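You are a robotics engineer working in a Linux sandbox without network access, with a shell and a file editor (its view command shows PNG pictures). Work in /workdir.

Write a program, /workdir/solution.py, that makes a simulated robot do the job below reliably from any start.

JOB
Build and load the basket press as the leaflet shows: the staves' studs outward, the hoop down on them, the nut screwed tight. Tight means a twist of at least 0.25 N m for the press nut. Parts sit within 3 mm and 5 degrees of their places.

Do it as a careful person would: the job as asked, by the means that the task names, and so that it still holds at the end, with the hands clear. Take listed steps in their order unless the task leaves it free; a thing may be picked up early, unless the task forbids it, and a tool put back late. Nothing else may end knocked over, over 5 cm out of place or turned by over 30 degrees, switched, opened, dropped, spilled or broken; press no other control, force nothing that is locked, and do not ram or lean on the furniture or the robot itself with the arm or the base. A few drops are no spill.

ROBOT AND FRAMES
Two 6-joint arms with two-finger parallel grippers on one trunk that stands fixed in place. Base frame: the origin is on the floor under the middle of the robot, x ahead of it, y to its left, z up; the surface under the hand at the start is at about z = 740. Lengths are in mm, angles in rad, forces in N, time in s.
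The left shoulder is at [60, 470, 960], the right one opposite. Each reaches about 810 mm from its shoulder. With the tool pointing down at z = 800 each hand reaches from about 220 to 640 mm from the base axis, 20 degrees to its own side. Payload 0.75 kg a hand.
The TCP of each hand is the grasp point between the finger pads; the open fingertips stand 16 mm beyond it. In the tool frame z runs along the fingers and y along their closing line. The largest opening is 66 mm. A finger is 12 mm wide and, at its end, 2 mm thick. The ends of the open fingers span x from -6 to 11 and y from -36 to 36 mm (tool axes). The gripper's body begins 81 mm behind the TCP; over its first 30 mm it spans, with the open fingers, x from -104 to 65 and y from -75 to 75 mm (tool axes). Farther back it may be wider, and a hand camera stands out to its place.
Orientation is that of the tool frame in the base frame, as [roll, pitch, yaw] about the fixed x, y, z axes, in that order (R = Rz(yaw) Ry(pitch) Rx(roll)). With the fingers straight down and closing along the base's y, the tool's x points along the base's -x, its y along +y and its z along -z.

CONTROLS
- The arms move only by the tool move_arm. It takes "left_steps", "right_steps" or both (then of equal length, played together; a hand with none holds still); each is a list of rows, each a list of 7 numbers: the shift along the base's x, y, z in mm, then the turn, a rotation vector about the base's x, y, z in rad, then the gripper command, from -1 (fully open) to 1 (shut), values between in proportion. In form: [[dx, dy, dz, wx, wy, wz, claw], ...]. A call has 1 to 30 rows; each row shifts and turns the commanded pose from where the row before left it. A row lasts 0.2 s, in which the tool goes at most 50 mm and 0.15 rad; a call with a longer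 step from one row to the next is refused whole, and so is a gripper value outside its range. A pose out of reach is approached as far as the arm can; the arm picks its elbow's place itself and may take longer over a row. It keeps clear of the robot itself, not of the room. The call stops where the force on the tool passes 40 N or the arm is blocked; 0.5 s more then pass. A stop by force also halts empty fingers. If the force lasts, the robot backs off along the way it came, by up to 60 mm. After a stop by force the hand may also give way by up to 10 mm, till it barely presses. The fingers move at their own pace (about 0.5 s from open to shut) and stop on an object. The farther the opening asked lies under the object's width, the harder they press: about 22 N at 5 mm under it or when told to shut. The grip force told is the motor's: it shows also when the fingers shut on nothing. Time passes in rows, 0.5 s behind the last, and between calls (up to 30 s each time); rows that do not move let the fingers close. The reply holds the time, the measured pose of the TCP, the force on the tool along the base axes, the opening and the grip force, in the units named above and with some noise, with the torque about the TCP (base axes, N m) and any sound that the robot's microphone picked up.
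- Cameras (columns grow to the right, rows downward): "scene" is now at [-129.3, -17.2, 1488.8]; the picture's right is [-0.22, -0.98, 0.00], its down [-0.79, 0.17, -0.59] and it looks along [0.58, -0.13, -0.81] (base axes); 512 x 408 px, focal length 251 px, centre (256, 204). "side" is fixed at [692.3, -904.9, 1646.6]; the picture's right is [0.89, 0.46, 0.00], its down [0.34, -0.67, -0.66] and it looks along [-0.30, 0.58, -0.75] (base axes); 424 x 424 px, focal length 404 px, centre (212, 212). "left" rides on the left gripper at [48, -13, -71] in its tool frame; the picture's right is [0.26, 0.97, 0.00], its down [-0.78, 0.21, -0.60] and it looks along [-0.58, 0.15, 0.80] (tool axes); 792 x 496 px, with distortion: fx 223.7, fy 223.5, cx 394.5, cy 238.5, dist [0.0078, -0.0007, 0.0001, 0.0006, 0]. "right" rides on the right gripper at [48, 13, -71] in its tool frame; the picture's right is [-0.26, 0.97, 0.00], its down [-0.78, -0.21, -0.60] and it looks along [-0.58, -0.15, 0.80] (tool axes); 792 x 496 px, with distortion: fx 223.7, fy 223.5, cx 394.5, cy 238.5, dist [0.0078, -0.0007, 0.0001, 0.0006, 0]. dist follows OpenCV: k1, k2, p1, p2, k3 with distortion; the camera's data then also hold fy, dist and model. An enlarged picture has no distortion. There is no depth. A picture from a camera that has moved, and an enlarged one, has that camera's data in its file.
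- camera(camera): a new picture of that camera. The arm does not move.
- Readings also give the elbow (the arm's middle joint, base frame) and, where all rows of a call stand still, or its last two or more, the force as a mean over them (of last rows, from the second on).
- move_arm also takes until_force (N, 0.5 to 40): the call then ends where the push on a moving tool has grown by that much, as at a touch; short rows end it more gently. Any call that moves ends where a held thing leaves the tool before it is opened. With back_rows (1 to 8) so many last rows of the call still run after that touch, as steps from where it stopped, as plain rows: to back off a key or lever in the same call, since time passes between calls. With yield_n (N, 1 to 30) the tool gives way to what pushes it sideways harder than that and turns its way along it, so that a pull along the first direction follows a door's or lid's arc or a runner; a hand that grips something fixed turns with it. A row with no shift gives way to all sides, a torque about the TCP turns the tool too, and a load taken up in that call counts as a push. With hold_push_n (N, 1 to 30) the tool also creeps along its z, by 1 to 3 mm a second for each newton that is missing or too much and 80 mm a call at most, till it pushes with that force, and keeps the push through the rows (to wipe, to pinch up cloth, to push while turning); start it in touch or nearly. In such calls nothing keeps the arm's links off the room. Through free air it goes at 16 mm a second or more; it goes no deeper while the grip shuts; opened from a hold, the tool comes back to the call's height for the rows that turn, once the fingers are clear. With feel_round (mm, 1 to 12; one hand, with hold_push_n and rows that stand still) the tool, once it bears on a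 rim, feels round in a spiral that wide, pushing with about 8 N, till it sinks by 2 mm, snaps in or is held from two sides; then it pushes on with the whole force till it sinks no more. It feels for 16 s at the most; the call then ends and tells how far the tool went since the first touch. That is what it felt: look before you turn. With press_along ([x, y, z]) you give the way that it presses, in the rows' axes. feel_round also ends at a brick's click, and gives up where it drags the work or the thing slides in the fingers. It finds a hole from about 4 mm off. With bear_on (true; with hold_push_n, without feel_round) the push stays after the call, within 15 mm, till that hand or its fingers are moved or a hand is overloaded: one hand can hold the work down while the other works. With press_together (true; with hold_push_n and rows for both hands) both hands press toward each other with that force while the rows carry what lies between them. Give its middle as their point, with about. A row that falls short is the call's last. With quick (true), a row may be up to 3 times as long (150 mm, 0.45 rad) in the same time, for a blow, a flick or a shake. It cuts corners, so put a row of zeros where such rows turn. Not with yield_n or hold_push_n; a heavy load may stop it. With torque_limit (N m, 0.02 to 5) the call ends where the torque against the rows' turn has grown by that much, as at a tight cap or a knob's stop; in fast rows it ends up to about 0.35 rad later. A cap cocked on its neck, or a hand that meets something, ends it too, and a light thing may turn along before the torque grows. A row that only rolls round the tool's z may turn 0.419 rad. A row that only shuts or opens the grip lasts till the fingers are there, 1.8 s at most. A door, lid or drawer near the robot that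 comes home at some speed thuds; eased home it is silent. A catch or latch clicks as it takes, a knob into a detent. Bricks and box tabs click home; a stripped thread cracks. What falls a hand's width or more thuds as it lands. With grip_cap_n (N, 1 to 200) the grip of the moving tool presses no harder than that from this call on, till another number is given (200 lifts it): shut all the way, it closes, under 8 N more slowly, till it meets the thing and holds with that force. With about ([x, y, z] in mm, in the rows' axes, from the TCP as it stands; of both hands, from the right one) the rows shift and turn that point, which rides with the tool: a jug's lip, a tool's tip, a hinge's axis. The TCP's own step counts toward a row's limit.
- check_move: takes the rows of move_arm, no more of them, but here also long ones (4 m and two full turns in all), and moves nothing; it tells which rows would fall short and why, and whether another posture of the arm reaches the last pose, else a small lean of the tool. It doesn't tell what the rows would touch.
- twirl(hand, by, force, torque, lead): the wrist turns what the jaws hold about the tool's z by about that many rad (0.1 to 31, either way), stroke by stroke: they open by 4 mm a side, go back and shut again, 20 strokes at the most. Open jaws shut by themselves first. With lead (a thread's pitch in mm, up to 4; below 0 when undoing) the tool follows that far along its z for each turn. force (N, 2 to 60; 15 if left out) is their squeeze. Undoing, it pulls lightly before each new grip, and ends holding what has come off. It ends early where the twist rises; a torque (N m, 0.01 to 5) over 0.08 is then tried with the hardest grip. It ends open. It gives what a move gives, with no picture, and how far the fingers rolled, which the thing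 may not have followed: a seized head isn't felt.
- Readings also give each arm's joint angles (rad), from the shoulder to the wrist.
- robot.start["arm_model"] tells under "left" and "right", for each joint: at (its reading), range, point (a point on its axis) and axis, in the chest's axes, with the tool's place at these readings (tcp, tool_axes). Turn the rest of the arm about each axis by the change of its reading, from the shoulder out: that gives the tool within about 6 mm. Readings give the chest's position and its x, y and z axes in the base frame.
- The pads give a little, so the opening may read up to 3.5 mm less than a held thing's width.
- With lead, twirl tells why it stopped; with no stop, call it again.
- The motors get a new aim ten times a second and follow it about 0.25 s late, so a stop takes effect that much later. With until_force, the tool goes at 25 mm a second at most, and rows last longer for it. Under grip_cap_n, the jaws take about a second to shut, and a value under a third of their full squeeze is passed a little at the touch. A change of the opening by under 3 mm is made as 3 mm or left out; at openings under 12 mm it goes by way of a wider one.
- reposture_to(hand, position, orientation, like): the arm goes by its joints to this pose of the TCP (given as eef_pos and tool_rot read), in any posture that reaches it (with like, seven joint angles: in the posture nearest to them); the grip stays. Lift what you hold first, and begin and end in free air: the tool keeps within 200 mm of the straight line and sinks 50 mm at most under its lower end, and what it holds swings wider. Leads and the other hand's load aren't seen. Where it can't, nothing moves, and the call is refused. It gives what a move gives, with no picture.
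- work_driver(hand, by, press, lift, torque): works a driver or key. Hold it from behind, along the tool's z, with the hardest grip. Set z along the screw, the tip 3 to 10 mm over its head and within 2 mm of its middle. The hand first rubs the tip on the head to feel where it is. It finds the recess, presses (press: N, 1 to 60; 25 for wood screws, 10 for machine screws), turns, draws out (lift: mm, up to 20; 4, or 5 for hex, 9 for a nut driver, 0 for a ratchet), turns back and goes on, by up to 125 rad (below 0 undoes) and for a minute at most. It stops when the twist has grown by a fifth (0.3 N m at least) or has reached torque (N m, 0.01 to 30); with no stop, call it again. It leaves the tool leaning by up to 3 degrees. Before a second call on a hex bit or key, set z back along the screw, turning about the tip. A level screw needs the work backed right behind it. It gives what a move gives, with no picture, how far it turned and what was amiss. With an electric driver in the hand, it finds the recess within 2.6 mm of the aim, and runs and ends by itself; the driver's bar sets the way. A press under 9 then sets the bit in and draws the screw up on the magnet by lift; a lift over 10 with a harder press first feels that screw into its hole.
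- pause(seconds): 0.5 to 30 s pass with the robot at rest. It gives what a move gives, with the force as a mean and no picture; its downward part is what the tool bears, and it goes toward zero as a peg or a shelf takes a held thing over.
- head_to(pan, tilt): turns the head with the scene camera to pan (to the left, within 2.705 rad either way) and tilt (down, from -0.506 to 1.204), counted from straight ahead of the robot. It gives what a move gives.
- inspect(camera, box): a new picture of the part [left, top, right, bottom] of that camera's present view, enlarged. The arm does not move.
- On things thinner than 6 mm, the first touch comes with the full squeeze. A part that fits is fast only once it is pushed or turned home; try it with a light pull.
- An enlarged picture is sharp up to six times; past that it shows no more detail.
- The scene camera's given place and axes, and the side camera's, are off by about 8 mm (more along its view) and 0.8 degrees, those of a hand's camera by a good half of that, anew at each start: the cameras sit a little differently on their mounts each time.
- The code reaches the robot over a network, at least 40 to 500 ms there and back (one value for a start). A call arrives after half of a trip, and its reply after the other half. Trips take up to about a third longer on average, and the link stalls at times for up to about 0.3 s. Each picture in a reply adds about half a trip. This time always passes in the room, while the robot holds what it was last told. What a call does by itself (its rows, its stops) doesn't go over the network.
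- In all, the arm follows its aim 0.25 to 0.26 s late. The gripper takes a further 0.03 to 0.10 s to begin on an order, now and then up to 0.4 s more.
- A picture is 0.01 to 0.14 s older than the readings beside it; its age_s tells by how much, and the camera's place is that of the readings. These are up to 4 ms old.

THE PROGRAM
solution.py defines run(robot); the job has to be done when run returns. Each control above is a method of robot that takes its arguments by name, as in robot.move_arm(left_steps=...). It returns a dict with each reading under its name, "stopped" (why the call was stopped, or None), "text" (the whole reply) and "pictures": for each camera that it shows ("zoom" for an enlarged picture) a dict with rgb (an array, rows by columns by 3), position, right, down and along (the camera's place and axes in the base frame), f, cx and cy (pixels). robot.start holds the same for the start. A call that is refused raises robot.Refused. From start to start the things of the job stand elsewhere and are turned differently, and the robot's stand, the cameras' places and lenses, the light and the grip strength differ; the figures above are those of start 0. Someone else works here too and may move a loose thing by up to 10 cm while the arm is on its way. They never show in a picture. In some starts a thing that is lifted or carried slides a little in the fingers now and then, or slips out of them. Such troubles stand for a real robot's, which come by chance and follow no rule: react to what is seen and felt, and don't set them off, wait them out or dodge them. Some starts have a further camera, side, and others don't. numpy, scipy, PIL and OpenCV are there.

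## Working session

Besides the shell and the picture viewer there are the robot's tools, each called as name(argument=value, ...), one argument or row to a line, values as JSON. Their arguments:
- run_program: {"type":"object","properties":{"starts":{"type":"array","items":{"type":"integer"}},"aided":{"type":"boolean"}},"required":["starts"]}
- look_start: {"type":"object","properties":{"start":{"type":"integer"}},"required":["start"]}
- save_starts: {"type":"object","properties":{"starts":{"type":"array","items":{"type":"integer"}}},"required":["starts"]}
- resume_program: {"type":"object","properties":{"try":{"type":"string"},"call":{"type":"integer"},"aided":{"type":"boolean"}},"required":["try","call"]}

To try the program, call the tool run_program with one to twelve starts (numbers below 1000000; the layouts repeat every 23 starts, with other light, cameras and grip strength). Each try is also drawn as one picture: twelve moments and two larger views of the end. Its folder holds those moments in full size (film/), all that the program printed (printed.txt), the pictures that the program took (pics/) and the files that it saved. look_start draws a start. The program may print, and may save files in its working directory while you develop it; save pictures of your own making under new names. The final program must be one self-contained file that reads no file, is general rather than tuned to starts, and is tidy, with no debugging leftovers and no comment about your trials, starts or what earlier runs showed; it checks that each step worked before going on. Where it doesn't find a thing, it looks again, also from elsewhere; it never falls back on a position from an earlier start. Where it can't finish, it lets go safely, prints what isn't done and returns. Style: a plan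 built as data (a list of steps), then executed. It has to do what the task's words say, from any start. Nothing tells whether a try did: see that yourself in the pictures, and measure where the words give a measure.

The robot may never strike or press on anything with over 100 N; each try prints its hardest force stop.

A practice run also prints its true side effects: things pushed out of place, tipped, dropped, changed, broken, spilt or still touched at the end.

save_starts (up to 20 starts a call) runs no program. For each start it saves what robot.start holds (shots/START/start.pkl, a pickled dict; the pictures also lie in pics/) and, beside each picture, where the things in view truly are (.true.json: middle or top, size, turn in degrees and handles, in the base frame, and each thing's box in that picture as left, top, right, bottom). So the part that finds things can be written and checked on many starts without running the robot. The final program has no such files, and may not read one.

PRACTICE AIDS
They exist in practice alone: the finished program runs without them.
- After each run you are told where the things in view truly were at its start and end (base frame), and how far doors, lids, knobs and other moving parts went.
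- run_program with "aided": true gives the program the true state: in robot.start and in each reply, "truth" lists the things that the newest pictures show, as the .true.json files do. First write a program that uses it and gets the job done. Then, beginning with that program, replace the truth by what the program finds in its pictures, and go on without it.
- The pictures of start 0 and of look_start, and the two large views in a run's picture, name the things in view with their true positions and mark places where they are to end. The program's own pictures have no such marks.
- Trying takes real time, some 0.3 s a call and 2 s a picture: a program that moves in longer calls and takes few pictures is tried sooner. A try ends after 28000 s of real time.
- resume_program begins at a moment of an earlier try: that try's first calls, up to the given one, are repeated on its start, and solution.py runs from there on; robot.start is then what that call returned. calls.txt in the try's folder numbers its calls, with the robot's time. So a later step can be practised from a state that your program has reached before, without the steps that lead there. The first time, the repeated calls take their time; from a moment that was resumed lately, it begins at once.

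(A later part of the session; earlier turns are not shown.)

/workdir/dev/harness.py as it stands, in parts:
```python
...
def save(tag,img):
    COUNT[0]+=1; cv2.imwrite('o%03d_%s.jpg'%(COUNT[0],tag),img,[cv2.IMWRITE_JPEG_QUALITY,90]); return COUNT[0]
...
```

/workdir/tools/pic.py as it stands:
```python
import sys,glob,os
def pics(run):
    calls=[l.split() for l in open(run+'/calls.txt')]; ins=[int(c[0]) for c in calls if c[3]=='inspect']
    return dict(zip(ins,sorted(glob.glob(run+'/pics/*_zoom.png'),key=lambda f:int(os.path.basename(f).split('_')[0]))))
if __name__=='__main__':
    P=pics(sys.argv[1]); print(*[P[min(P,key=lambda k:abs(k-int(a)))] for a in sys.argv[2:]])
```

```bash
cd /workdir && ls runs/047_start127/pics | grep png | tail -75 | tr '\n' ' '; echo; grep -n -E "inspect|camera|head_to" runs/047_start127/calls.txt | tail -75 | cut -d: -f2 | tr '\n' ';'; ls tools dev; cat src/8_survey.py | head -120
```

```text
500_zoom.png 507_zoom.png 511_zoom.png 517_zoom.png 520_zoom.png 524_zoom.png 526_zoom.png 531_zoom.png 534_zoom.png 544_zoom.png 547_zoom.png 554_zoom.png 557_zoom.png 563_zoom.png 567_zoom.png 571_zoom.png 574_zoom.png 576_zoom.png 578_zoom.png 583_zoom.png 586_zoom.png 593_zoom.png 596_zoom.png 599_zoom.png 601_zoom.png 603_zoom.png 609_zoom.png 611_zoom.png 616_zoom.png 619_zoom.png 624_zoom.png 626_zoom.png 628_zoom.png 633_zoom.png 635_zoom.png 640_zoom.png 644_zoom.png 648_zoom.png 650_zoom.png 655_zoom.png 657_zoom.png 664_zoom.png 666_zoom.png 669_zoom.png 671_zoom.png 673_zoom.png 678_zoom.png 683_zoom.png 686_zoom.png 693_zoom.png 696_zoom.png 699_zoom.png 701_zoom.png 706_zoom.png 708_zoom.png 709_zoom.png 711_zoom.png 721_zoom.png 726_zoom.png 729_zoom.png 731_zoom.png 736_zoom.png 738_zoom.png 749_zoom.png 760_zoom.png 770_zoom.png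 781_zoom.png 792_zoom.png 803_zoom.png 813_zoom.png 825_zoom.png 835_zoom.png 845_zoom.png 856_zoom.png 868_zoom.png 
452 987.4 s inspect;459 998.1 s inspect;463 1015.1 s inspect;469 1024.2 s inspect;471 1031.7 s inspect;475 1037.5 s inspect;477 1039.9 s inspect;482 1046.8 s inspect;485 1061.7 s inspect;495 1075.3 s inspect;497 1078.6 s inspect;504 1089.3 s inspect;507 1103.9 s inspect;513 1112.5 s inspect;517 1129.0 s inspect;521 1134.4 s inspect;523 1136.8 s inspect;525 1139.3 s inspect;527 1141.3 s inspect;532 1147.8 s inspect;535 1160.4 s inspect;542 1170.4 s inspect;545 1180.7 s inspect;548 1184.9 s inspect;550 1187.2 s inspect;552 1189.4 s inspect;557 1196.8 s inspect;559 1203.7 s inspect;564 1211.2 s inspect;567 1221.8 s inspect;572 1228.5 s inspect;574 1231.0 s inspect;576 1233.2 s inspect;581 1240.4 s inspect;583 1247.9 s inspect;588 1255.5 s inspect;591 1266.8 s inspect;595 1272.4 s inspect;597 1275.0 s inspect;602 1281.8 s inspect;604 1284.2 s inspect;611 1294.1 s inspect;613 1296.1 s inspect;616 1300.3 s inspect;618 1302.8 s inspect;620 1304.8 s inspect;625 1311.0 s inspect;630 1317.8 s inspect;633 1328.9 s inspect;639 1337.8 s inspect;642 1348.1 s inspect;645 1352.4 s inspect;647 1354.5 s inspect;652 1361.3 s inspect;654 1368.2 s inspect;655 1368.9 s inspect;657 1377.3 s inspect;667 1391.0 s inspect;671 1409.7 s inspect;674 1413.8 s inspect;676 1415.6 s inspect;681 1422.4 s inspect;683 1425.3 s inspect;694 1458.2 s inspect;704 1485.6 s inspect;714 1514.5 s inspect;725 1543.9 s inspect;735 1572.9 s inspect;746 1601.5 s inspect;756 1629.3 s inspect;767 1658.5 s inspect;777 1685.2 s inspect;787 1712.8 s inspect;797 1740.8 s inspect;809 1771.8 s inspect;dev:
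__pycache__
b1.pkl
b2.pkl
bundle.py
cams0.pkl
chaos.py
core_028.py
core_baseline.py
core_v2.py
draw.py
drops.py
f0.py
f1.py
f2.py
f3.py
f4.py
f5.py
g0.py
g1.py
g2.py
g3.py
g4.py
g5.py
g6.py
geo.py
harness.py
kin.py
par.py
recover.py
review.py
rig0.py
src_033
tipx.py
tracing.py
wrapper.py

tools:
__pycache__
bias.py
brief.sh
build.sh
det.py
dropinfo.py
dropinv.py
dropplan.py
ed.py
feas.py
feasall.sh
inserts.py
long.py
mont.py
offl.py
pic.py
pshape.py
pshape2.py
reach0.py
seen.py
shares.py
slides.py
smoke.py
stock.py
stock2.py
stuck.py
tintv.py
truth.py
tumb.py
# ---------------------------------------------------------------- what stands where

STOCK = [kind for kind in KINDS for _ in KINDS[kind].seats]
UNSEEN = Bulk([cuboid(170, 900, -900, 600, BENCH, BENCH + SPINDLE)])  # where things may stand before they are found
SIGHTINGS = [("right", "press", 7), ("right", "rack", 3), ("left", "press", 4), ("left", "rack", 5)]
OUTLOOKS = [("right", 280, -480, 0, 0), ("right", 480, -360, 0.25, 0), ("right", 280, -160, 0, 0),
            ("right", 380, -140, 0, PI), ("right", 520, -200, 0.25, PI),
            ("left", 280, 250, 0, 0), ("left", 480, 160, 0.25, 0), ("left", 420, 180, 0, PI)]


class Survey(Rig):
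    """The robot with its knowledge of the bench."""

    def __init__(self, robot):
        super().__init__(robot)
        self.things, self.scenery, self.bench = [], [], None
        self.headings = cycle((PI / 2, -PI / 2, 0.5, -0.5))

    @property
    def press(self):
        return self.calibration.marks["press"]

    def fixtures(self):
        return [(SHAPES[name], where) for name, where in self.calibration.marks.items()] + self.scenery

    def obstacles(self, *without):
        bodies = [thing.body() for thing in self.things if thing not in without] + self.fixtures()
        return [(shape.bulk, where) for shape, where in bodies] + [(DECK, SAME)] + [(UNSEEN, SAME)] * (not self.bench)

    def assembly(self, *without):
        """The press with the parts that are in it."""
        return [(SHAPES["press"], self.press)] + [thing.body() for thing in self.things
                                                  if thing.seat is not None and thing not in without]

    def screens(self, thing):
        """All that may hide a thing."""
        return [(*body, 0.5) for body in self.assembly(thing)] + [
            (*other.body(), 1.5) for other in self.things if other.seat is None and other is not thing]

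    def travel(self, arm, tool, opening=None):
        """Take an arm to a pose through free air, with the other one out of its way."""
        for mover in sorted(self.arms, key=lambda a: a is arm):
            goal = mover.solve(tool if mover is arm else mover.home)
            if np.abs(goal - mover.q).max() > (0.01 if mover is arm else 0.1):
                load = [mover.load.thing] if mover.load else []
                width = opening if mover is arm and opening else mover.width
                stops = route(mover, mover.q, goal, width, self.obstacles(*load), mover.load)
                if stops is None:
                    raise Trouble(f"the {mover.name} arm finds no free way")
                self.sweep(mover, stops, opening if mover is arm else None)

    def park(self):
        self.travel(self.right, self.right.home)

    def find_fixtures(self):
        """Find the press and the rack with the head camera, which is turned for a second and a third look."""
        self.park()
        for pan in (None, 0.15, -0.3):
            if pan:
                self.robot.head_to(pan=pan, tilt=0.9)
                self.scene.told = camera_pose(self.robot.camera(camera="scene")["pictures"]["scene"])
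            evidence = Evidence([self.panorama()], [], -120)
            finds = [evidence.seek(name, 6)[0] for name in ("press", "rack")]
            if min(find.score for find in finds) > 0.3:
                self.calibration.marks = {find.kind: levelled(find.where, BENCH) for find in finds}
                return
        raise Trouble("the press and the rack are not both in sight")

    def sighting(self, camera, mark, spread):
        """Add a look at the press or the rack to the calibration; gives the view in that thing's frame, or None."""
        shape, where = SHAPES[mark], self.calibration.marks[mark]
        view = self.look(camera, carry(where, shape.corners), 1.6 * spread)
        fit = hunt(view, [(shape, where)], where, (spread,) * 3 + (spread / 300,) * 3)
        if fit.share < 0.4 or fit.count < 100:
            return None
        self.calibration.add(camera, camera.told, view, mark, fit)
        self.calibration.adjust()
        return View(view.rgb, view.f, view.centre, inv(fit.motion @ where) @ view.camera)

    def calibrate(self):
        """Learn where the cameras and hands truly are, from many sides of the press and the rack."""
        for mark in self.calibration.marks:
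            self.sighting(self.scene, mark, 8)
        taken, views = {arm: [arm.q] for arm in self.arms}, {"press": [], "rack": []}
        for name, mark, count in SIGHTINGS:
            arm = getattr(self, name)
            target = carry(self.calibration.marks[mark], SHAPES[mark].middle * 0.7)
            for q in viewpoints(arm, target, taken[arm], count):
                self.travel(arm, arm.tool(q))
                view = self.sighting(arm, mark, 18 if len(taken[arm]) < 4 else 8)
                if view:
                    taken[arm].append(q)
                    views[mark].append(view)
        if min(len(stops) for stops in taken.values()) < 6 or np.median(np.abs(self.calibration.residual)) > 1.5:
            raise Trouble("the cameras do not agree on where the press is")
        self.calibration.marks["press"] = self.press @ facing(views["press"], Thing("press", SAME), [])

    def overviews(self, heading):
        """Wide views from high over the bench with both hand cameras, turned by a heading."""
        views = []
        for name, x, y, lean, yaw in OUTLOOKS:
            arm = getattr(self, name)
            tool = shift(x, y, BENCH + 350) @ turn("y", -lean) @ turn("z", yaw + heading - 0.27 * arm.side) @ DOWN
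            if within_reach(arm.solve(tool)) > 0:
                self.travel(arm, tool, 14)
                views.append(self.mosaic(arm, np.zeros(2), 2, 2, 1))
        return views

    def take_stock(self):
        """Find all the parts that are not in the press; while some are missing, look from other sides."""
        seated = [thing for thing in self.things if thing.seat is not None]
        wanted = list(STOCK)
        for thing in seated:
            wanted.remove(thing.kind)
        self.park()
        views = [self.panorama()]
        if not self.scenery:
            leaflet = Evidence(views, self.fixtures(), self.press[1, 3]).leaflet()
            self.scenery = [(SHAPES["leaflet"], leaflet.where)] * int(leaflet.score > 0.3)
        known = self.fixtures() + [thing.body() for thing in seated]
```

```bash
cd /workdir && cat tools/mont.py; python3 - <<'E'
from PIL import Image, ImageDraw
ids=[593,603,609,626,628,633,650,655,669,673,678,699,701,706,708,709,729,736,749,770,813,845,856,868]
W,H=400,300
im=Image.new('RGB',(W*4,H*6))
for i,n in enumerate(ids):
    p=Image.open(f'runs/047_start127/pics/{n}_zoom.png').convert('RGB'); p.thumbnail((W,H))
    ImageDraw.Draw(p).text((4,4),str(n),fill='yellow')
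    im.paste(p,((i%4)*W,(i//4)*H))
im.save('/tmp/m.png')
E
```

```text
import sys, numpy as np, cv2
def mont(ims, cols, out, scale=1.0, labels=None):
    ims=[cv2.imread(i) if isinstance(i,str) else i for i in ims]
    ims=[cv2.resize(i,None,fx=scale,fy=scale,interpolation=cv2.INTER_AREA if scale<1 else cv2.INTER_CUBIC) for i in ims]
    h=max(i.shape[0] for i in ims); w=max(i.shape[1] for i in ims)
    rows=(len(ims)+cols-1)//cols
    M=np.zeros((rows*h,cols*w,3),np.uint8)
    for k,i in enumerate(ims):
        r,c=divmod(k,cols); M[r*h:r*h+i.shape[0],c*w:c*w+i.shape[1]]=i
        if labels: cv2.putText(M,str(labels[k]),(c*w+4,r*h+16),0,0.55,(0,255,255),2)
    cv2.imwrite(out,M)
if __name__=='__main__':
    mont(sys.argv[4:],int(sys.argv[2]),sys.argv[1],float(sys.argv[3]),[s.split('/')[-1][:-4] for s in sys.argv[4:]])
```

View /tmp/m.png

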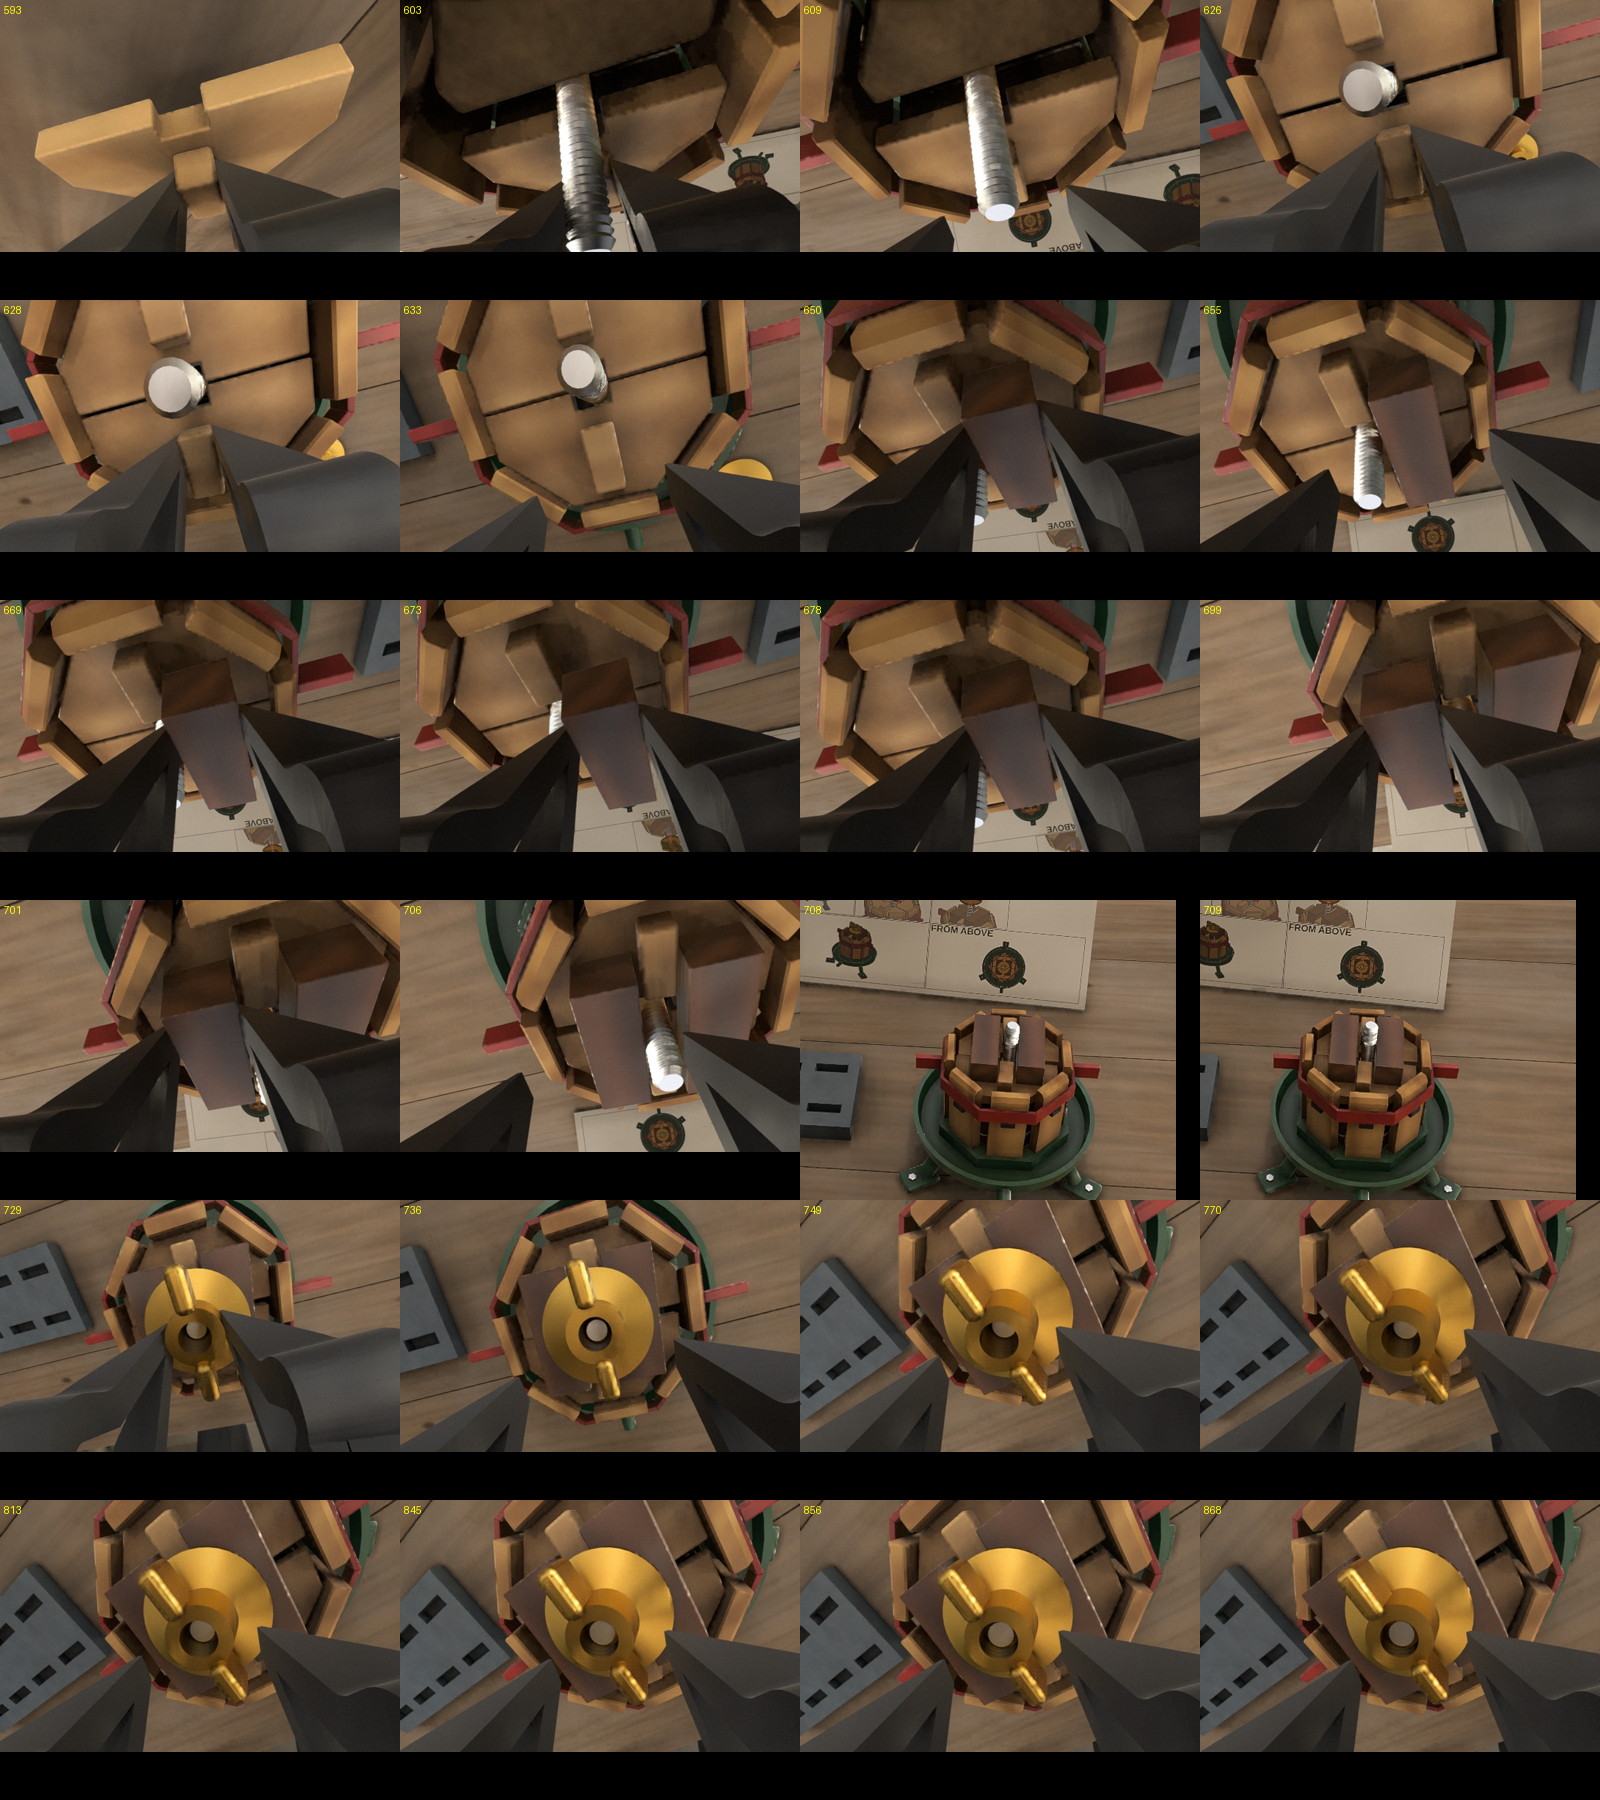

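```bash
cd /workdir && cat tools/offl.py | head -60; cd runs/047_start127/pics && python3 ../../../tools/mont.py /tmp/m.png 2 1.0 633_zoom.png 655_zoom.png 678_zoom.png 706_zoom.png 708_zoom.png 736_zoom.png; cat 736_zoom.json
```

```text
"""Offline: a job from a state dump, and views from saved pictures."""
import sys,json; sys.path[:0]=['/workdir/dev','/workdir/tools']
from harness import *
from pic import pics
def state(run,call):
    class U(pickle.Unpickler):
        def persistent_load(self,k): return SHAPES.get(k)
    f=max((f for f in glob.glob(run+'/state_*.pkl') if int(f.split('_')[-2])<=call),key=lambda f:int(f.split('_')[-2]))
    job=Job.__new__(Job); job.__dict__.update(U(open(f,"rb")).load())
    for a in job.arms: a.tried=list(a.tried)
    return job
def view_at(job,arm,run,call,width):
    P=pics(run); f=P[min(P,key=lambda k:abs(k-call))]; d=json.load(open(f[:-4]+'.json'))
    arm.told=camera_pose({k:np.array(d[k]) for k in('right','down','along','position')}); arm.q=arm.unfold(arm.told@inv(arm.mount)); arm.width=width
    return View(cv2.imread(f)[...,::-1].copy(),d['f'],(d['cx']-.5,d['cy']-.5),arm.place(arm.told,arm.error),arm.screens(1.5)[:2])
{"position": [493.8, -64.5, 1072.7], "right": [-0.2469, -0.9669, -0.0641], "down": [-0.8924, 0.2012, 0.4039], "along": [-0.3777, 0.1569, -0.9126], "f": 585.1, "cx": 382.1, "cy": 430.1, "age_s": 0.044}
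```

View /tmp/m.png

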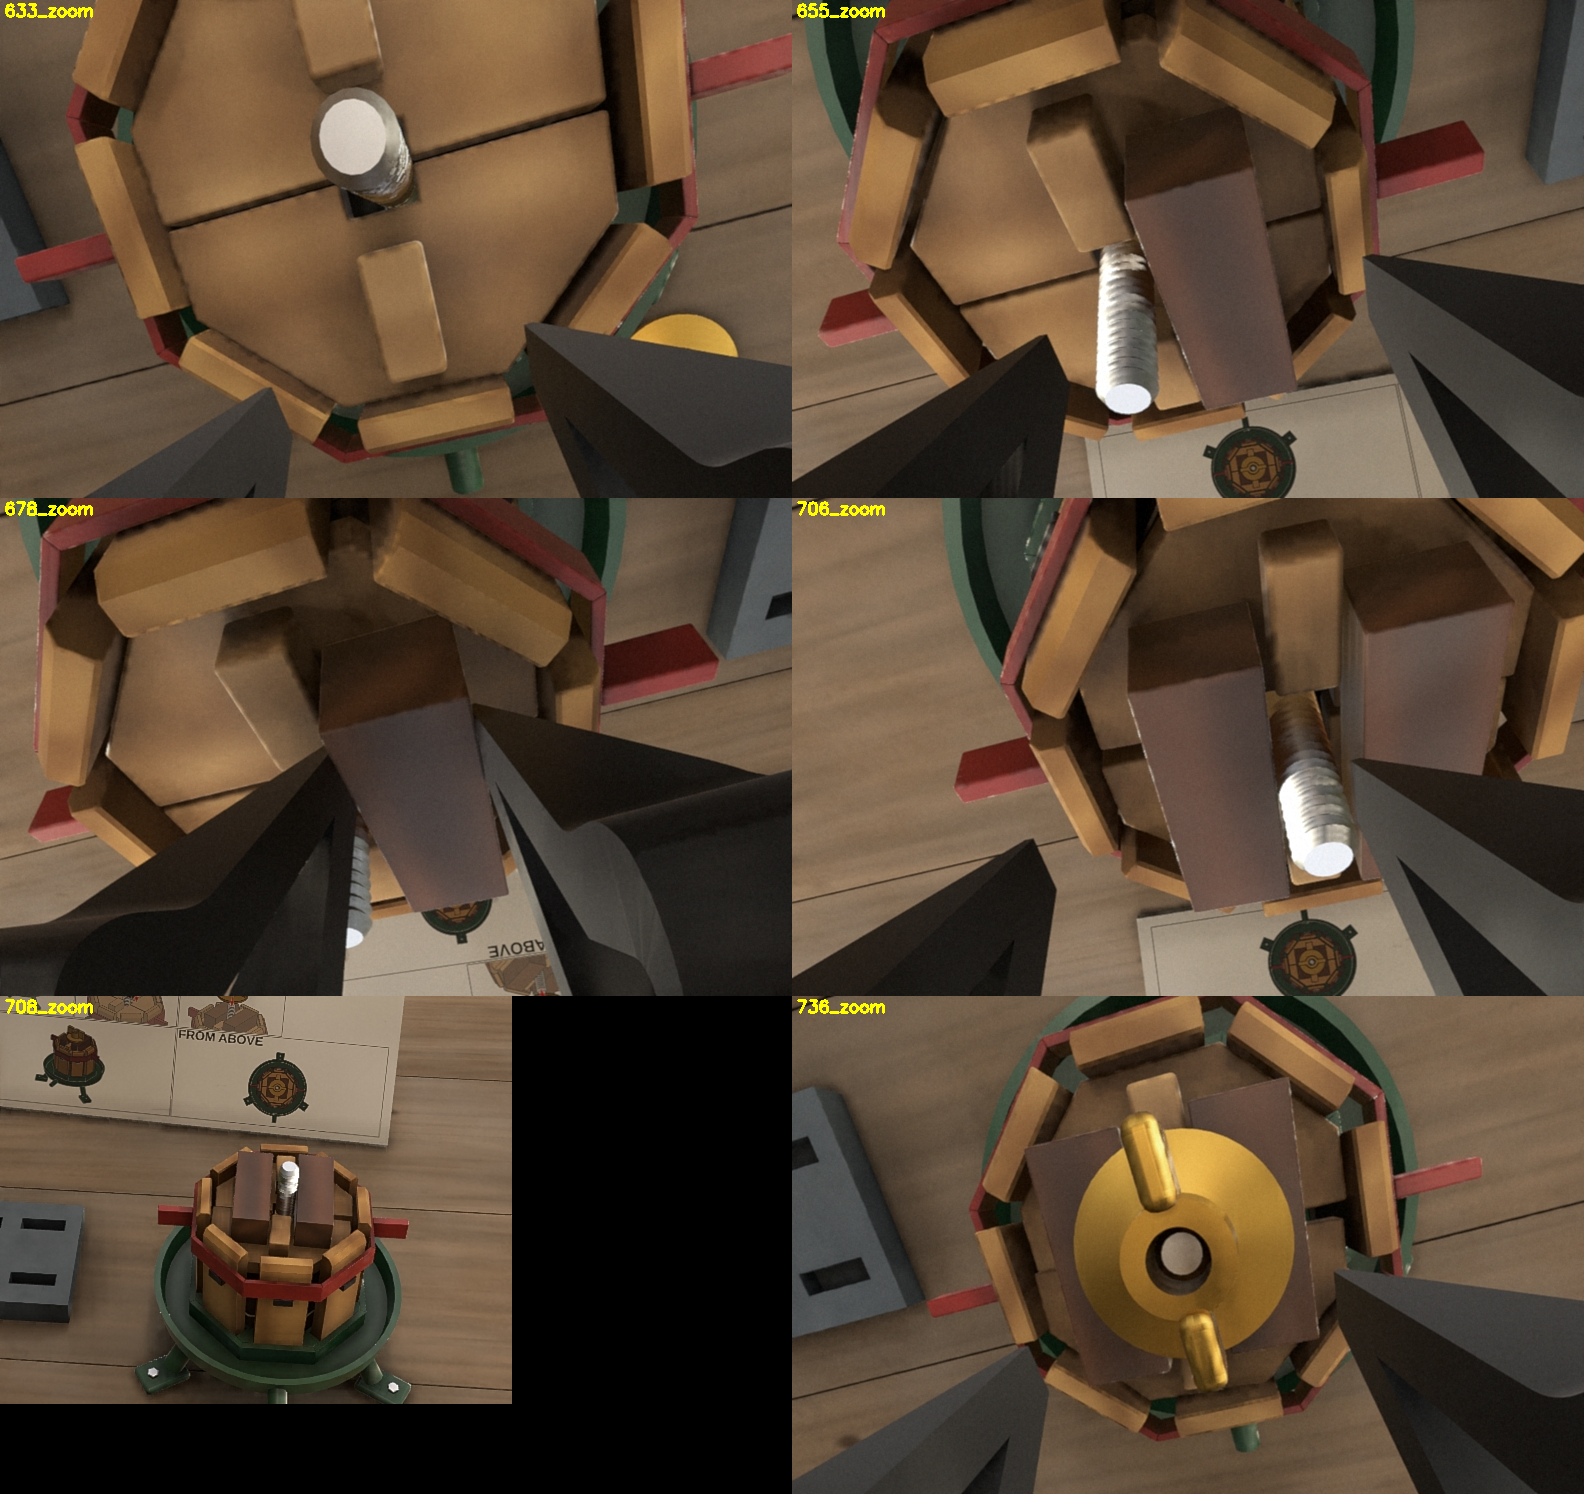

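```bash
cd /workdir && cd runs/047_start127/pics && python3 ../../../tools/mont.py /tmp/m.png 2 1.0 678_zoom.png 683_zoom.png 696_zoom.png 699_zoom.png 701_zoom.png 706_zoom.png; sed -n 622,654p ../calls.txt | tr '\n' ';'; for n in 678 683 696 699 701 706; do cat ${n}_zoom.json; echo; done
```

```text
622 1307.9 s move_arm;623 1309.2 s move_arm;624 1310.7 s move_arm;625 1311.0 s inspect;626 1312.3 s move_arm;627 1313.5 s move_arm;628 1315.7 s move_arm;629 1317.5 s move_arm;630 1317.8 s inspect;631 1325.6 s move_arm;632 1328.6 s move_arm;633 1328.9 s inspect;634 1330.9 s move_arm;635 1333.3 s move_arm;636 1334.5 s move_arm;637 1335.7 s move_arm;638 1337.5 s move_arm;639 1337.8 s inspect;640 1345.0 s move_arm;641 1347.8 s move_arm;642 1348.1 s inspect;643 1350.0 s move_arm;644 1352.1 s move_arm;645 1352.4 s inspect;646 1354.3 s move_arm;647 1354.5 s inspect;648 1355.8 s move_arm;649 1357.0 s move_arm;650 1359.2 s move_arm;651 1361.0 s move_arm;652 1361.3 s inspect;653 1367.9 s move_arm;654 1368.2 s inspect;{"position": [395.0, -17.8, 972.9], "right": [0.2581, 0.9617, 0.0931], "down": [0.5942, -0.234, 0.7696], "along": [0.7617, -0.1433, -0.6318], "f": 514.4, "cx": 404.4, "cy": 324.6, "age_s": 0.044}
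{"position": [380.6, -17.4, 1022.6], "right": [0.2545, 0.9606, 0.112], "down": [0.5876, -0.2456, 0.7709], "along": [0.7681, -0.1305, -0.6269], "f": 660.5, "cx": 408.0, "cy": 440.3, "age_s": 0.046}
{"position": [398.9, -72.5, 1001.7], "right": [0.2537, 0.9647, 0.0698], "down": [0.6118, -0.216, 0.761], "along": [0.7492, -0.1504, -0.645], "f": 508.7, "cx": 402.0, "cy": 323.7, "age_s": 0.039}
{"position": [396.9, -61.5, 978.9], "right": [0.254, 0.9647, 0.0694], "down": [0.6032, -0.214, 0.7683], "along": [0.7561, -0.1534, -0.6363], "f": 509.7, "cx": 403.2, "cy": 323.9, "age_s": 0.032}
{"position": [397.3, -61.0, 971.5], "right": [0.252, 0.9647, 0.0761], "down": [0.6015, -0.2178, 0.7686], "along": [0.7581, -0.1479, -0.6352], "f": 507.5, "cx": 404.3, "cy": 324.7, "age_s": 0.051}
{"position": [382.1, -61.0, 1018.4], "right": [0.2489, 0.9657, 0.0737], "down": [0.6009, -0.2136, 0.7702], "along": [0.7596, -0.1474, -0.6334], "f": 650.9, "cx": 393.5, "cy": 431.7, "age_s": 0.04}
```

View /tmp/m.png

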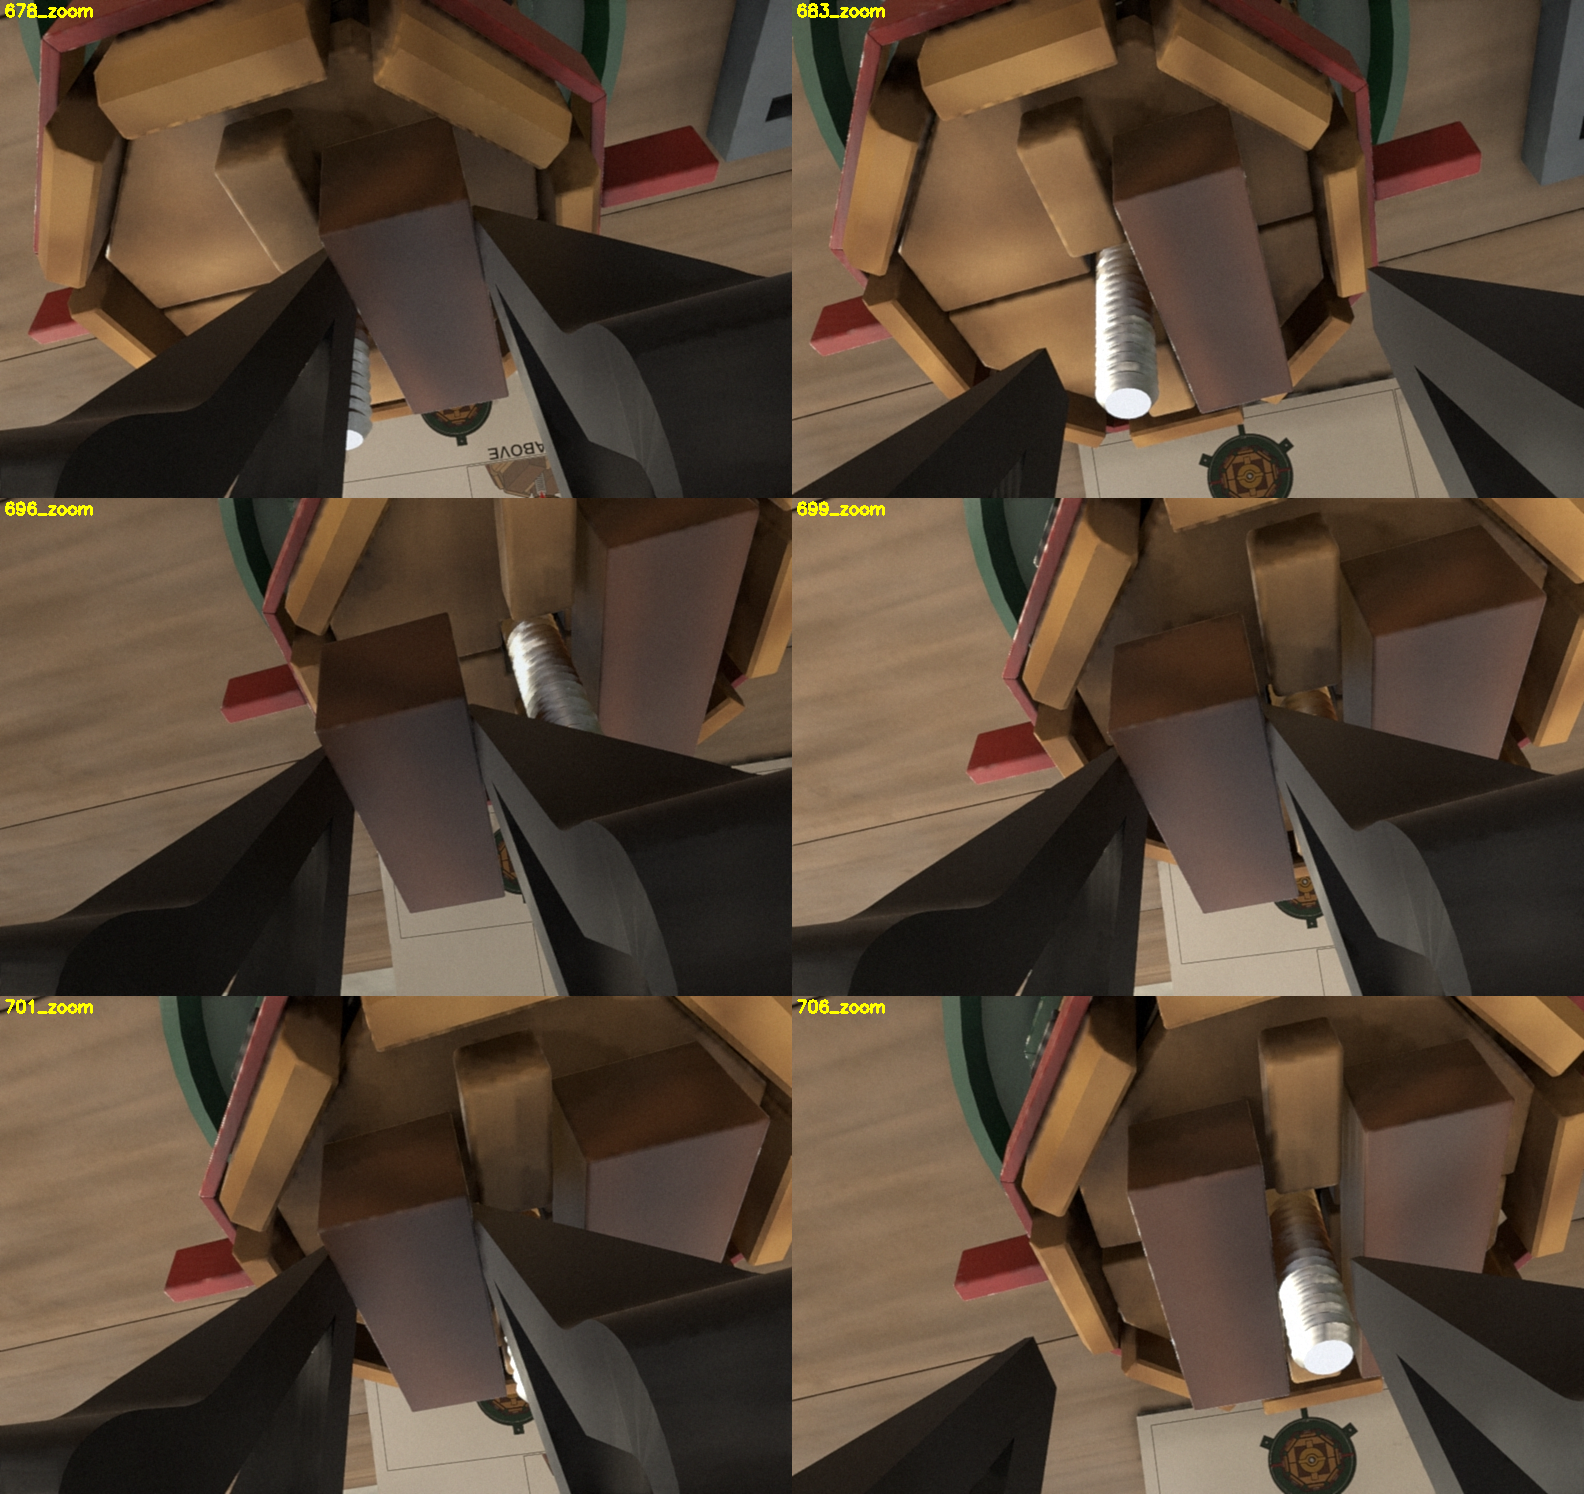

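```bash
cd /workdir && cat src/3_views.py
```

```text
# ---------------------------------------------------------------- pictures, and models fitted to their edges

Fit = namedtuple("Fit", "motion share count covariance")


class View:
    """A picture with its pinhole camera; colours are kept as log brightness and two log tints."""

    def __init__(self, rgb, f, centre, camera, screens=()):
        self.rgb, self.f, self.centre, self.camera = rgb, f, np.array(centre, float), camera
        self.screens = list(screens)
        r, g, b = np.log(rgb.astype(np.float32) + 14).transpose(2, 0, 1)
        self.colour = np.dstack([(r + g + b) / 3, r - b, 2 * g - r - b])
        self.size = np.array(rgb.shape[1::-1])

    def reduced(self, times):
        rgb = cv2.resize(self.rgb, None, fx=1 / times, fy=1 / times, interpolation=cv2.INTER_AREA)
        return View(rgb, self.f / times, (self.centre + 0.5) / times - 0.5, self.camera, self.screens)

    def pixels(self, points):
        """The pixels of points that are given in the camera's frame."""
        return self.f * points[..., :2] / np.maximum(points[..., 2:], 1) + self.centre

    def project(self, points):
        return self.pixels(carry(inv(self.camera), points))

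    def shows(self, pixels, margin=3):
        return ((pixels > margin) & (pixels < self.size - 1 - margin)).all(-1)

    def rays(self, pixels):
        flat = (np.asarray(pixels) - self.centre) / self.f
        return np.concatenate([flat, np.ones_like(flat[..., :1])], -1) @ self.camera[:3, :3].T

    def ground(self, pixels, height):
        """Where the pixels' rays meet a level plane."""
        rays, eye = self.rays(pixels), self.camera[:3, 3]
        return eye + rays * (height - eye[2]) / np.minimum(rays[..., 2:], -1e-3)

    def clear(self, points, screens=()):
        """Which of the points (base frame) no screen hides; a screen is (bulk, pose, margin)."""
        seen = np.ones(len(points), bool)
        for bulk, where, grow in [*self.screens, *screens]:
            local = inv(where)
            seen[seen] = ~bulk.hides(carry(local, self.camera[:3, 3]), carry(local, points[seen]), grow)
        return seen


def sample(image, pixels):
    pixels = np.asarray(pixels, np.float32)
    return cv2.remap(image, pixels[..., 0], pixels[..., 1], cv2.INTER_LINEAR, borderMode=cv2.BORDER_REPLICATE)


def sight(view, shape, where, screens=(), most=300):
    """Edge points of a shape that a view shows: base frame, pixels, and normals in the picture."""
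    index = shape.edges(carry(inv(where), view.camera[:3, 3]))
    local = inv(view.camera) @ where
    points = carry(local, shape.points[index])
    index = index[view.shows(view.pixels(points)) & (points[:, 2] > 10)]
    index = index[view.clear(carry(where, shape.points[index]), screens)]
    points = carry(local, shape.points[index])
    pixels = view.pixels(points)
    along = view.pixels(points + 0.1 * shape.along[index] @ local[:3, :3].T) - pixels
    weight = np.minimum(1, length(along) * points[:, 2] / (0.06 * view.f))
    keep = np.random.default_rng(0).random(len(index)) < weight * most / max(weight.sum(), 1)
    return carry(where, shape.points[index[keep]]), pixels[keep], unit(along[keep])[:, ::-1] * (1, -1)


def crossings(view, pixels, normals, span):
    """The edges that cross each normal: their offsets (px) and strengths (0 to 1), strongest first."""
    steps = np.arange(-span - 4, span + 5)[None, :, None]
    along = normals[:, None, ::-1] * (1, -1)
    lines = pixels[:, None] + steps * normals[:, None]
    left, middle, right = (sum(sample(view.colour, lines + (side + k) * along) for k in (-1, 0, 1)) / 3
                           for side in (-3, 0, 3))
    kernel = np.array([[-0.1, -0.45, -0.75, 0, 0.75, 0.45, 0.1]], np.float32) / 1.3
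    across = length(cv2.filter2D((left + middle + right) / 3, -1, kernel))
    askew = length(cv2.blur(left - right, (3, 1)))
    a, b, c = across[:, 3:-5], across[:, 4:-4], across[:, 5:-3]
    clean = np.maximum(b - 0.6 * askew[:, 4:-4], 0)
    strength = np.where((b > a) & (b >= c), clean ** 2 / (clean ** 2 + 0.09 ** 2), 0)
    offset = np.arange(-span, span + 1) + np.clip(0.5 * (c - a) / np.maximum(2 * b - a - c, 1e-6), -0.5, 0.5)
    best = np.argsort(-strength, axis=1)[:, :2 + span // 3]
    return np.take_along_axis(offset, best, 1), np.take_along_axis(strength, best, 1)


def levers(view, frame, points, normals):
    """How far points (base frame) move along their picture normals for a small twist of the frame."""
    p = carry(inv(view.camera), points)
    pull = np.c_[normals, -(normals * p[:, :2]).sum(1) / p[:, 2]] * view.f / p[:, 2:]
    pull = pull @ view.camera[:3, :3].T @ frame[:3, :3]
    return np.c_[pull, np.cross(carry(inv(frame), points), pull)]


def consensus(lever, offset, strength, mean, starts, width):
    """The change of unknowns (each of spread 1 about its mean) that lays most points on edges."""
    rng = np.random.default_rng(1)
    values, axes = np.linalg.eigh(lever.T @ lever / len(lever))
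    size = np.minimum(1.0, 1.2 * width / np.sqrt(np.maximum(values, 1e-9)))
    z = (rng.normal(size=(starts, len(mean))) * size * rng.uniform(0.3, 1, (starts, 1))) @ axes.T
    z[0] = 0
    trust = min(1.0, 80 / len(lever))
    for sigma in np.geomspace(width, 1.0, 7):
        miss = offset - (z @ lever.T)[..., None]
        weight = strength * np.exp(-0.5 * (miss / sigma) ** 2)
        weight *= trust / sigma ** 2 / (0.25 + weight.sum(2, keepdims=True))
        normal = (lever.T * weight.sum(2)[:, None]) @ lever + np.eye(len(mean))
        z = np.linalg.solve(normal, ((weight * offset).sum(2) @ lever + mean)[..., None])[..., 0]
    miss = offset - (z @ lever.T)[..., None]
    hits = (strength * np.exp(-0.5 * (miss / 1.3) ** 2)).max(2)
    best = np.argmax(hits.sum(1) * trust - 0.25 * ((z - mean) ** 2).sum(1))
    return z[best], hits[best].mean(), np.linalg.inv(normal[best])


def outlines(view, bodies, screens=()):
    """What sight gives, for several bodies (shape, pose) that may hide each other."""
    parts = [sight(view, shape, where, [(s, w, 0.0) for j, (s, w) in enumerate(bodies) if j != k] + list(screens),
                   400 if shape is SHAPES["press"] else 250) for k, (shape, where) in enumerate(bodies)]
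    return [np.concatenate(column) for column in zip(*parts)]


def align(views, bodies, frame, spread, screens=(), spans=(10, 4), starts=60, start=np.eye(4)):
    """Move bodies as one, about a frame and within a spread, till their edges lie on those of the views."""
    spread = np.array(spread, float)
    total = untwist(inv(frame) @ start @ frame)
    for span in spans:
        motion = frame @ twist(total) @ inv(frame)
        found = []
        for view in views:
            points, pixels, normals = outlines(view, [(s, motion @ w) for s, w in bodies], screens)
            if len(points) >= 12:
                found.append((levers(view, motion @ frame, points, normals), *crossings(view, pixels, normals, span)))
        if not found:
            return Fit(motion, 0.0, 0, np.diag(spread ** 2))
        lever, offset, strength = (np.concatenate(column) for column in zip(*found))
        step, share, covariance = consensus(lever * spread, offset, strength, -total / spread, starts, span / 3)
        total = untwist(twist(total) @ twist(step * spread))
        starts = max(6, starts // 4)
    return Fit(frame @ twist(total) @ inv(frame), share, len(lever), covariance * np.outer(spread, spread))


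def edge_maps(view, blur):
    """For eight directions, how clearly an edge crosses each pixel."""
    smooth = cv2.GaussianBlur(view.colour, (0, 0), 0.8)
    gx, gy = (cv2.Sobel(smooth, -1, *d, scale=0.25) for d in ((1, 0), (0, 1)))
    xx, xy, yy = (cv2.GaussianBlur((a * b).sum(2), (0, 0), 0.8) for a, b in ((gx, gx), (gx, gy), (gy, gy)))
    power = np.hypot(xx - yy, 2 * xy) + 1e-9
    level = power / (power + 0.08 ** 2)
    maps = []
    for a in np.arange(8) * PI / 4:
        agree = ((xx - yy) * np.float32(np.cos(a)) + 2 * xy * np.float32(np.sin(a))) / power
        crest = level * np.maximum(agree, 0) ** 2
        maps.append(cv2.GaussianBlur(crest - 0.7 * cv2.blur(crest, (15, 15)), (0, 0), blur))
    return np.array(maps)


def direction(normals):
    return np.round(np.arctan2(normals[..., 1], normals[..., 0]) * 8 / PI).astype(int) % 8


def hunt(view, bodies, frame, spread, screens=(), tries=4):
    """Like align, for bodies that may lie far from where they are expected in the picture."""
    ray = carry(inv(view.camera), frame[:3, 3])
    small = view.reduced(max(1, round(view.f / ray[2] / 1.3)))
    _, pixels, normals = outlines(small, bodies, screens)
    if len(pixels) < 12:
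        return Fit(np.eye(4), 0.0, 0, np.diag(np.square(spread)))
    reach = int(min(120, 3 * max(spread[:3]) * small.f / ray[2] + 4))
    maps = np.pad(edge_maps(small, 1.2), ((0, 0), (reach, reach), (reach, reach)))
    score = sum(maps[k, v:v + 2 * reach + 1, u:u + 2 * reach + 1]
                for (u, v), k in zip(pixels.round().astype(int), direction(normals)))
    peaks = np.argwhere(score >= cv2.dilate(score, np.ones((7, 7))))
    fits = []
    for v, u in peaks[np.argsort(-score[tuple(peaks.T)])[:tries]] - reach:
        moved = unit(ray + np.array([u, v, 0]) * ray[2] / small.f) * length(ray)
        fits.append(align([small], bodies, frame, spread, screens, (8, 4), 60,
                          shift(*view.camera[:3, :3] @ (moved - ray))))
    best = max(fits, key=lambda fit: fit.share * min(1, fit.count / len(pixels)))
    return align([view], bodies, frame, spread, screens, (8, 4), 30, best.motion)
```

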